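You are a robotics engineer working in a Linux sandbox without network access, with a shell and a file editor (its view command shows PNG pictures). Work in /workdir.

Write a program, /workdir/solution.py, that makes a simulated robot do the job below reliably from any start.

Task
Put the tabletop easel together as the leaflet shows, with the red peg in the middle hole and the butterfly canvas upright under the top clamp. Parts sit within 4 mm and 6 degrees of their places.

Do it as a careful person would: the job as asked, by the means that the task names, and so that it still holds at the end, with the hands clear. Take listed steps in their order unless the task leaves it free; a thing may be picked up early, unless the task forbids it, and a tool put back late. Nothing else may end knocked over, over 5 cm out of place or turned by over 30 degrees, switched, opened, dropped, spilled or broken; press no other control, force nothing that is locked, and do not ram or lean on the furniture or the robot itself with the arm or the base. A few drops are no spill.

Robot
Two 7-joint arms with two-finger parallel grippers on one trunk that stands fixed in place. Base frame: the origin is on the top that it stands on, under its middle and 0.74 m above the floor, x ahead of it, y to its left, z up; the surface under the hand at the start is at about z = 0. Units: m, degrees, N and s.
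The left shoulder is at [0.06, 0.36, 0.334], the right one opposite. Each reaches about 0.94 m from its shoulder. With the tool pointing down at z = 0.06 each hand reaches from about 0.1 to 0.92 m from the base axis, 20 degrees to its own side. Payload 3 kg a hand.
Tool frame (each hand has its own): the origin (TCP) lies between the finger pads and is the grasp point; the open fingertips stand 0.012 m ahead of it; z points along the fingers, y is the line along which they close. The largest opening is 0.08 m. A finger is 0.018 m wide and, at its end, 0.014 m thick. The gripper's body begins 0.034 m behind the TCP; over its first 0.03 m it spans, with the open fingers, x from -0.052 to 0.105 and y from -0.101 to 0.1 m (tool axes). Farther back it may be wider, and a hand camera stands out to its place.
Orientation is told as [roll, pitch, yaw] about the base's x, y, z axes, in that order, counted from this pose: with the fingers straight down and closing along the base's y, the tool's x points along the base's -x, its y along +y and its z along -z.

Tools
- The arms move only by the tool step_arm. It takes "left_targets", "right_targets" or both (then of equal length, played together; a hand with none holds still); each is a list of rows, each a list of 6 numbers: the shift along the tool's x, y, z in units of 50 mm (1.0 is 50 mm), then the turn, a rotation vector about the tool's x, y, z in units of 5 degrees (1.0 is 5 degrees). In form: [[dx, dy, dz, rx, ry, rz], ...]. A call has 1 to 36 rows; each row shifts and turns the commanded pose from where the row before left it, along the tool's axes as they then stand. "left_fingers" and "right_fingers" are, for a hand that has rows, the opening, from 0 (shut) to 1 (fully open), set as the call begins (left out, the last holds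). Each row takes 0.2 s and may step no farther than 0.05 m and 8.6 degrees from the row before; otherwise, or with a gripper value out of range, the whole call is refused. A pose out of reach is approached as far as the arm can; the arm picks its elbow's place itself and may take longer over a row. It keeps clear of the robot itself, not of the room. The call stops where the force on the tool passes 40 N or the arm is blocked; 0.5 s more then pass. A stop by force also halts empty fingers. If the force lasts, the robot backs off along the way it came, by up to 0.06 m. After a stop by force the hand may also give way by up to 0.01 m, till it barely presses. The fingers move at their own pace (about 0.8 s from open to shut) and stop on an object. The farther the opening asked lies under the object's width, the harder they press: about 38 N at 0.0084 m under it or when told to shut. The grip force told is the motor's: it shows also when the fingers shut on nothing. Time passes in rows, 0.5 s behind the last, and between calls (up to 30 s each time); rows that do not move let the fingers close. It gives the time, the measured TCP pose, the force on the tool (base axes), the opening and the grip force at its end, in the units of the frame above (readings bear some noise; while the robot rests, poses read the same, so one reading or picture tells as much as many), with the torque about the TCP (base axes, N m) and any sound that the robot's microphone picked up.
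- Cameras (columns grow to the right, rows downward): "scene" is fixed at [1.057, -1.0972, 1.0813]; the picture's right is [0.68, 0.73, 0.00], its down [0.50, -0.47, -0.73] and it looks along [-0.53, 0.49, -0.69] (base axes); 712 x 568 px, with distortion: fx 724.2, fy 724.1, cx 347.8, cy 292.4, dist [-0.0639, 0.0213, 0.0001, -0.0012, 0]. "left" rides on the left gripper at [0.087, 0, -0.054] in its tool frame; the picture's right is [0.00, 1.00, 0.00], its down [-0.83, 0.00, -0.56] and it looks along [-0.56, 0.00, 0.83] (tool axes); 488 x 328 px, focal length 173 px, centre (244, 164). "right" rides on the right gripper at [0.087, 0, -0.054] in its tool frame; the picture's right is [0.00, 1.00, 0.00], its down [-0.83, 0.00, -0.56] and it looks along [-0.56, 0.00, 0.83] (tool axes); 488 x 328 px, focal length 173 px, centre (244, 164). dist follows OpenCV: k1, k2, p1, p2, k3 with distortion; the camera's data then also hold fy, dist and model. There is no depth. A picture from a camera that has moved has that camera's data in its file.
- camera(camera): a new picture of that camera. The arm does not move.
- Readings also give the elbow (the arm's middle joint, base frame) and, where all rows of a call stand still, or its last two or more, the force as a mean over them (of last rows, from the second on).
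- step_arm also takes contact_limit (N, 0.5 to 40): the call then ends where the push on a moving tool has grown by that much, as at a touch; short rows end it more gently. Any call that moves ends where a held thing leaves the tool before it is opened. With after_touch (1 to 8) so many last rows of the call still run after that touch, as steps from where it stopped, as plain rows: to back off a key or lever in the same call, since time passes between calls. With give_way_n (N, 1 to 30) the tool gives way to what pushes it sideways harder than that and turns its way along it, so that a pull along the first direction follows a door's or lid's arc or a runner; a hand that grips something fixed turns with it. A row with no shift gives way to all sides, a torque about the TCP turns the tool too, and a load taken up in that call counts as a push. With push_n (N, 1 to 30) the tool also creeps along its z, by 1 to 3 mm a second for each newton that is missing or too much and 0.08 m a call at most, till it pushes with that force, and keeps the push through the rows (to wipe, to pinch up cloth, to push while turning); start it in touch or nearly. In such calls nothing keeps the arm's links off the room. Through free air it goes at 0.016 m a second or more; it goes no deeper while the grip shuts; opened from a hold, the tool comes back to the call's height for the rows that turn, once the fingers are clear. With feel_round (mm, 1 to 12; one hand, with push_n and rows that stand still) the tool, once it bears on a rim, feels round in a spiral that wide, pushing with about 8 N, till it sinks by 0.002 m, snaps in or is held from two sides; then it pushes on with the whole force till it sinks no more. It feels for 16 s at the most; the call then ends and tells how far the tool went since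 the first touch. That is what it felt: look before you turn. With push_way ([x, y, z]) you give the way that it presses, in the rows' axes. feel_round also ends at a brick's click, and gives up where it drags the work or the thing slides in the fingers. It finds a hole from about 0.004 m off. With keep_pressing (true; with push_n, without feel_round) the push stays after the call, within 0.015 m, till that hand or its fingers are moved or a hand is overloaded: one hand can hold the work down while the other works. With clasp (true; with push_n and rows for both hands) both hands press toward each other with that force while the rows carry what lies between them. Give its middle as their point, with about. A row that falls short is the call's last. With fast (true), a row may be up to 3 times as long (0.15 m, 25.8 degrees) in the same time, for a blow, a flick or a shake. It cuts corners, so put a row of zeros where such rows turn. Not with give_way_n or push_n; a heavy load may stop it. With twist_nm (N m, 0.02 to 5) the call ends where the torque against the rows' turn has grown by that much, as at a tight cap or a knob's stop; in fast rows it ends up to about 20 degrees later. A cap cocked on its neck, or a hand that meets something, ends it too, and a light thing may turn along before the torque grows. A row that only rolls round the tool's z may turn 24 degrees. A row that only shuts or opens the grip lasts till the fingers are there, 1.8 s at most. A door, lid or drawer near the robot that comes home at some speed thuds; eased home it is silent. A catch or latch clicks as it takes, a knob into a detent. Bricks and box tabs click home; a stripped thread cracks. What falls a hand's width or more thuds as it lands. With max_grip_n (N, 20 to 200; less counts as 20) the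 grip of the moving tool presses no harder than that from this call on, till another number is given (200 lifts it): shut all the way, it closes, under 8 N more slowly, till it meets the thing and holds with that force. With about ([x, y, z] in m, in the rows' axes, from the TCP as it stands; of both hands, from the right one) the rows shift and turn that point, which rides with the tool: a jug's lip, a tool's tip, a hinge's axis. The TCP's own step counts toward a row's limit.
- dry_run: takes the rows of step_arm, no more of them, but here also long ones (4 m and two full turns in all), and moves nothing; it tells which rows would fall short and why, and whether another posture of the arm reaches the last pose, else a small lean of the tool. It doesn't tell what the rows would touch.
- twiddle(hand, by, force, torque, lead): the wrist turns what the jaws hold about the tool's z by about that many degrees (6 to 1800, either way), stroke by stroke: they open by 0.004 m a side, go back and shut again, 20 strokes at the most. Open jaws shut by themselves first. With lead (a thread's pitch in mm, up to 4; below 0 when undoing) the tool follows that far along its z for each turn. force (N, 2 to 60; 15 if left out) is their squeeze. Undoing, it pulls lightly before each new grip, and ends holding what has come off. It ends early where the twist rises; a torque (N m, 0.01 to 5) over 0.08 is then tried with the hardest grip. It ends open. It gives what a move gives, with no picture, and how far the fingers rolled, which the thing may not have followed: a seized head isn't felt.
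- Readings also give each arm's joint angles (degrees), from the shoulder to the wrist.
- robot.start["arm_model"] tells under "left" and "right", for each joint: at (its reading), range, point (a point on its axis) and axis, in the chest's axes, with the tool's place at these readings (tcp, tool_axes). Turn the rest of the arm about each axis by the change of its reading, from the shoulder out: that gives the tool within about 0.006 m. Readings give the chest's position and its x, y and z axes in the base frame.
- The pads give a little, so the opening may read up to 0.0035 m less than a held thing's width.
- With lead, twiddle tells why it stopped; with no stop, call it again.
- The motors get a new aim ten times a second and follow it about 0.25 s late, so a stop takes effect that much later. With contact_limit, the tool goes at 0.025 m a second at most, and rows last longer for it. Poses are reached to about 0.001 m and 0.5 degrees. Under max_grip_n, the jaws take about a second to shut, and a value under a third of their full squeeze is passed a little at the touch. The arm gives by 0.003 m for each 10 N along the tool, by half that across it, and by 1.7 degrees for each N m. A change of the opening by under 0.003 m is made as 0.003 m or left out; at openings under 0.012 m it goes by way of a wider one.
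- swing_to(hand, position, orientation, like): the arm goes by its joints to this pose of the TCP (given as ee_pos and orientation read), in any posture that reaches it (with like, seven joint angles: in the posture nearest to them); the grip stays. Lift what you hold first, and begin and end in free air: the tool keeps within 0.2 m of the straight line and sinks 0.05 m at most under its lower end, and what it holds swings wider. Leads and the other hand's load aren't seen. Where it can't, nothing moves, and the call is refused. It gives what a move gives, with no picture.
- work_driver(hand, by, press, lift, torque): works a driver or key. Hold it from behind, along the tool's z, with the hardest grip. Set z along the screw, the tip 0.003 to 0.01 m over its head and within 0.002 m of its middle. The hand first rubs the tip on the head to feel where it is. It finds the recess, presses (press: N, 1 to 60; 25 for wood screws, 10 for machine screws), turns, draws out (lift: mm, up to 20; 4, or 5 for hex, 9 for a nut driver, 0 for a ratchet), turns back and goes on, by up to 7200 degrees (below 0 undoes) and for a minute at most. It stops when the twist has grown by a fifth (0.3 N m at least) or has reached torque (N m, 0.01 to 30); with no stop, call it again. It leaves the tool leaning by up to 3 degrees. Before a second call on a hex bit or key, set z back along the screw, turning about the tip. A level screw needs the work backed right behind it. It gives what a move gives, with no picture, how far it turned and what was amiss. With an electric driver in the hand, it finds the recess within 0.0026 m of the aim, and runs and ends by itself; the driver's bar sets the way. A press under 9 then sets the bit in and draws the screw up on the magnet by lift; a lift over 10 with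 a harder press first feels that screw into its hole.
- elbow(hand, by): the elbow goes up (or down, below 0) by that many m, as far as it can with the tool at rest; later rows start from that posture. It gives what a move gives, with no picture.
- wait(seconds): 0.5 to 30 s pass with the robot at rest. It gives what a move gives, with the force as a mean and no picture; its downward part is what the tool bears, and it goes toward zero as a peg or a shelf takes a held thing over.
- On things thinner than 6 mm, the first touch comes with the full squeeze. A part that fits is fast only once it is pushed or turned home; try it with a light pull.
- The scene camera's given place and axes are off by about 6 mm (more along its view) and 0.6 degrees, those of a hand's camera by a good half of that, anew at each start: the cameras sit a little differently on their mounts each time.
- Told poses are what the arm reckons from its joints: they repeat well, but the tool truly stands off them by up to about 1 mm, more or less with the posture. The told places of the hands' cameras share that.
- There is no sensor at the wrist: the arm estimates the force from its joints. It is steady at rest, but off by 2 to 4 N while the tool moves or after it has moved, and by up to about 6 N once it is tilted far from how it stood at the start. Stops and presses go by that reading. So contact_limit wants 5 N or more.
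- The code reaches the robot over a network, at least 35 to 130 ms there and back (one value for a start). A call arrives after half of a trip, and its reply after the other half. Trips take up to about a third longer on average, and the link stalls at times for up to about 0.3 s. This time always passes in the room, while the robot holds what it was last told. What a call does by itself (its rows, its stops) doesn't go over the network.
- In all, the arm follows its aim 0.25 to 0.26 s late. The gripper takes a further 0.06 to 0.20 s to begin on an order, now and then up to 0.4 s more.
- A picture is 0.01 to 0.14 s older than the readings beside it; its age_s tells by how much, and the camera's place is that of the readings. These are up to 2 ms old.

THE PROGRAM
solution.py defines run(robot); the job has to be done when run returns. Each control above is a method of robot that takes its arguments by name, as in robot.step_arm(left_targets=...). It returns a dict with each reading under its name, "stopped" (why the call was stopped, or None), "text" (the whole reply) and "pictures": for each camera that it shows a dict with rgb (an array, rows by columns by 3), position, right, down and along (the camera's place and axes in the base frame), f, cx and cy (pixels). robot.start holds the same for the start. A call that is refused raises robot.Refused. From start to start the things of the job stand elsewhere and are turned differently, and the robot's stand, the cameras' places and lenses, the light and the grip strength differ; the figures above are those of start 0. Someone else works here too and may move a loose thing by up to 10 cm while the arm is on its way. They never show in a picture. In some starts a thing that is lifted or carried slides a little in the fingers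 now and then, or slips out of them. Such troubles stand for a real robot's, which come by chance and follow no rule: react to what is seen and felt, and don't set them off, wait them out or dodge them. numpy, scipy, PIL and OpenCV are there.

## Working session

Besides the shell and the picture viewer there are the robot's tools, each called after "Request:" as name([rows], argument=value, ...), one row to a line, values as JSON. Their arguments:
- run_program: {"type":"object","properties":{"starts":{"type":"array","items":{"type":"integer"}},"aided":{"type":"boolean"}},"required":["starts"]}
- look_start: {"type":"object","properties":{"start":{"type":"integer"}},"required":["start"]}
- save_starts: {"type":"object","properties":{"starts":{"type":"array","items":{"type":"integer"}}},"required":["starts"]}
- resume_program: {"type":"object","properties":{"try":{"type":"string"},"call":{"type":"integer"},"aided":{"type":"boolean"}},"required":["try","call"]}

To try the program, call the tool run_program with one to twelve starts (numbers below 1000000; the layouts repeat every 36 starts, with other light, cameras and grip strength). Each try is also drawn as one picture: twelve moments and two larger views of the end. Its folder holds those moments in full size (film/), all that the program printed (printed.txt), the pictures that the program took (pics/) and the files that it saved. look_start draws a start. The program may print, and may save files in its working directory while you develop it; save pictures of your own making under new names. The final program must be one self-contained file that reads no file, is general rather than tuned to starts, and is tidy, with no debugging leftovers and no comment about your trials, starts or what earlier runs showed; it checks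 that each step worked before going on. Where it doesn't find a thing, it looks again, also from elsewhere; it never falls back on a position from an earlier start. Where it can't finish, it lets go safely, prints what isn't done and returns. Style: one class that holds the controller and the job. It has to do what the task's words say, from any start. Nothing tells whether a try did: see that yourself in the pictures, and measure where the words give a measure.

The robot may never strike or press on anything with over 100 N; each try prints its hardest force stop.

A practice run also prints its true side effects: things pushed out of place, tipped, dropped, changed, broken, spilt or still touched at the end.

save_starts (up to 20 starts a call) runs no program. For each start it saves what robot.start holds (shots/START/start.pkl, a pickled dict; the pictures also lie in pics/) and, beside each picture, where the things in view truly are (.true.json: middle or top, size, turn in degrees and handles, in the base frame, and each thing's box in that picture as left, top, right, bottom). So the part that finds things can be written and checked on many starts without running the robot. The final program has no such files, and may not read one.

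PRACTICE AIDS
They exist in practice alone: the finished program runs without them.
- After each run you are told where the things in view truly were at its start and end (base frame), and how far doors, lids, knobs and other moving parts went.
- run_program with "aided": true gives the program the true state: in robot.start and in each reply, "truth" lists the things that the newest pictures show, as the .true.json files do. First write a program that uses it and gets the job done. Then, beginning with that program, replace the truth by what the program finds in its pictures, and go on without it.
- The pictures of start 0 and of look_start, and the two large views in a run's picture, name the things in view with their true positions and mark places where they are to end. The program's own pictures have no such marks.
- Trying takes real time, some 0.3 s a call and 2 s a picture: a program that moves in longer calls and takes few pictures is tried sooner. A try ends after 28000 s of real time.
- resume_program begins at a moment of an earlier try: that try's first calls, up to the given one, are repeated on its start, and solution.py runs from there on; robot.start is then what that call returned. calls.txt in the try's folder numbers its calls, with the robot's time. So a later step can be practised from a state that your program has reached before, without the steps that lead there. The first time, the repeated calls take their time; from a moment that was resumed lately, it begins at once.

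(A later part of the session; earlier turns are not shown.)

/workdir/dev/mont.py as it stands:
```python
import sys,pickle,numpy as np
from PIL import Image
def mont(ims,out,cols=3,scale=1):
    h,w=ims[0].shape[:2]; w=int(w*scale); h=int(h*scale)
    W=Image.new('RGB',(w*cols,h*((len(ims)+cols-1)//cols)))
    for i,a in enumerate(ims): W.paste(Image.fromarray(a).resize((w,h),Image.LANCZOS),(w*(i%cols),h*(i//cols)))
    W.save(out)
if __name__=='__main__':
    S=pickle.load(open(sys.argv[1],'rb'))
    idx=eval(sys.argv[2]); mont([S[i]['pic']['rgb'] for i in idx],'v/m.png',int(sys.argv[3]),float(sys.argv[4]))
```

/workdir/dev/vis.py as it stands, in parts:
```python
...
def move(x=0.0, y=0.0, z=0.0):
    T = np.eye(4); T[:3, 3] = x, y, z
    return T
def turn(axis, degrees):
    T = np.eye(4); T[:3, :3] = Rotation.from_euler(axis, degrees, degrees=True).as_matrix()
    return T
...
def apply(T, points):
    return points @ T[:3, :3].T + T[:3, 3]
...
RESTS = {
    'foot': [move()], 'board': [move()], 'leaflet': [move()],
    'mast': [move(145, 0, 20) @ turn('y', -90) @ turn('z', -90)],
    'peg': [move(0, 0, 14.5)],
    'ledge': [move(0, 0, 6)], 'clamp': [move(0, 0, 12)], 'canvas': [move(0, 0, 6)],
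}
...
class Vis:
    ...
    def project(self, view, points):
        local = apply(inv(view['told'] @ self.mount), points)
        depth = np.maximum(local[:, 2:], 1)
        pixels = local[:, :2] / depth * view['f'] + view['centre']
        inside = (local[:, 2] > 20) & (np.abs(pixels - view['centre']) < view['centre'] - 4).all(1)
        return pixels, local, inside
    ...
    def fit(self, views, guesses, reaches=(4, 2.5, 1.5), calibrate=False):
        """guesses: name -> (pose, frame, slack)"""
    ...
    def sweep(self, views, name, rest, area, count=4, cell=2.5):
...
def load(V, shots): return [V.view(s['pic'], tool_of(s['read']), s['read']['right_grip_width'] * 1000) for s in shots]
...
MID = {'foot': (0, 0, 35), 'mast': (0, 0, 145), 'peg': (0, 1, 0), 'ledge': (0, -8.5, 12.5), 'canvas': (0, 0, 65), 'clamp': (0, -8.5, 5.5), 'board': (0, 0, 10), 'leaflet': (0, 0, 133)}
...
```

View /workdir/v/m2.png

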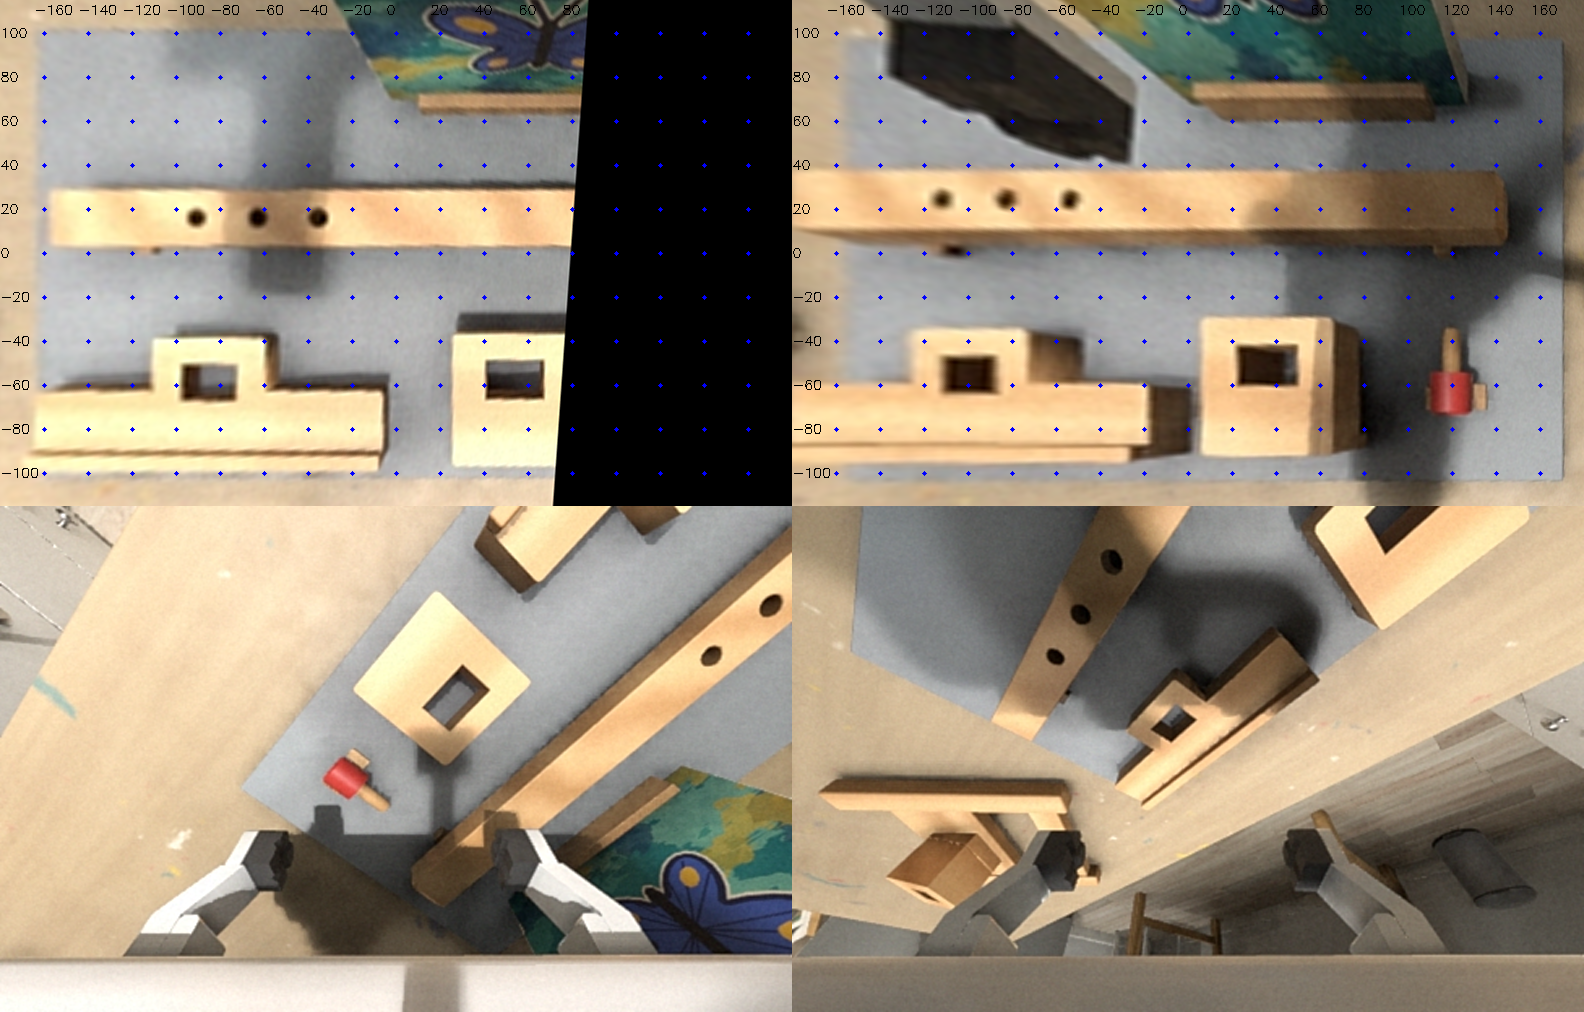

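```bash
cd /workdir && cat > dev/t.py <<'EOF'
import sys; sys.path.insert(0,'dev')
from vis import *
from mont import mont
FLAT=(10,10,.3,.2,.2,8)
def guess(n,T): return (T,move(*apply(T,np.array(MID[n],float))),FLAT)
ims=[]
for s,vi in((36,4),(41,3)):
    S=pickle.load(open(f'runs/007_start{s}/survey.pkl','rb'))['shots']
    V=Vis(); views=load(V,S); A=(100,560,-900,80)
    g={n:guess(n,V.sweep(views,n,RESTS[n][0],A,1)[0][1]) for n in ['board','foot']}
    P,q=V.fit(views,g,(8,6,4,3,2,1.5),True); B=P['board']
    if B[1,0]<0: B=B@turn('z',180)
    sc=4; xs=np.arange(0,170,1/sc); ys=np.arange(40,-110,-1/sc); v=views[vi]
    X,Y=np.meshgrid(xs,ys); px=V.project(v,apply(B,np.c_[X.ravel(),Y.ravel(),np.full(X.size,14)]))[0]
    im=cv2.remap(v['rgb'],px.reshape(*X.shape,2).astype('f4'),None,cv2.INTER_CUBIC)
    for x in range(0,180,20):
        for y in range(-100,60,20): cv2.circle(im,(int(x*sc),int((40-y)*sc)),2,(0,0,255),-1); cv2.putText(im,str(y),(0,int((40-y)*sc)+4),0,.45,(0,0,0))
        cv2.putText(im,str(x),(int(x*sc)-10,14),0,.45,(0,0,0))
    ims.append(im)
mont(ims,'v/m.png',2,.8)
EOF
python3 dev/t.py
```

```text
(no output)
```

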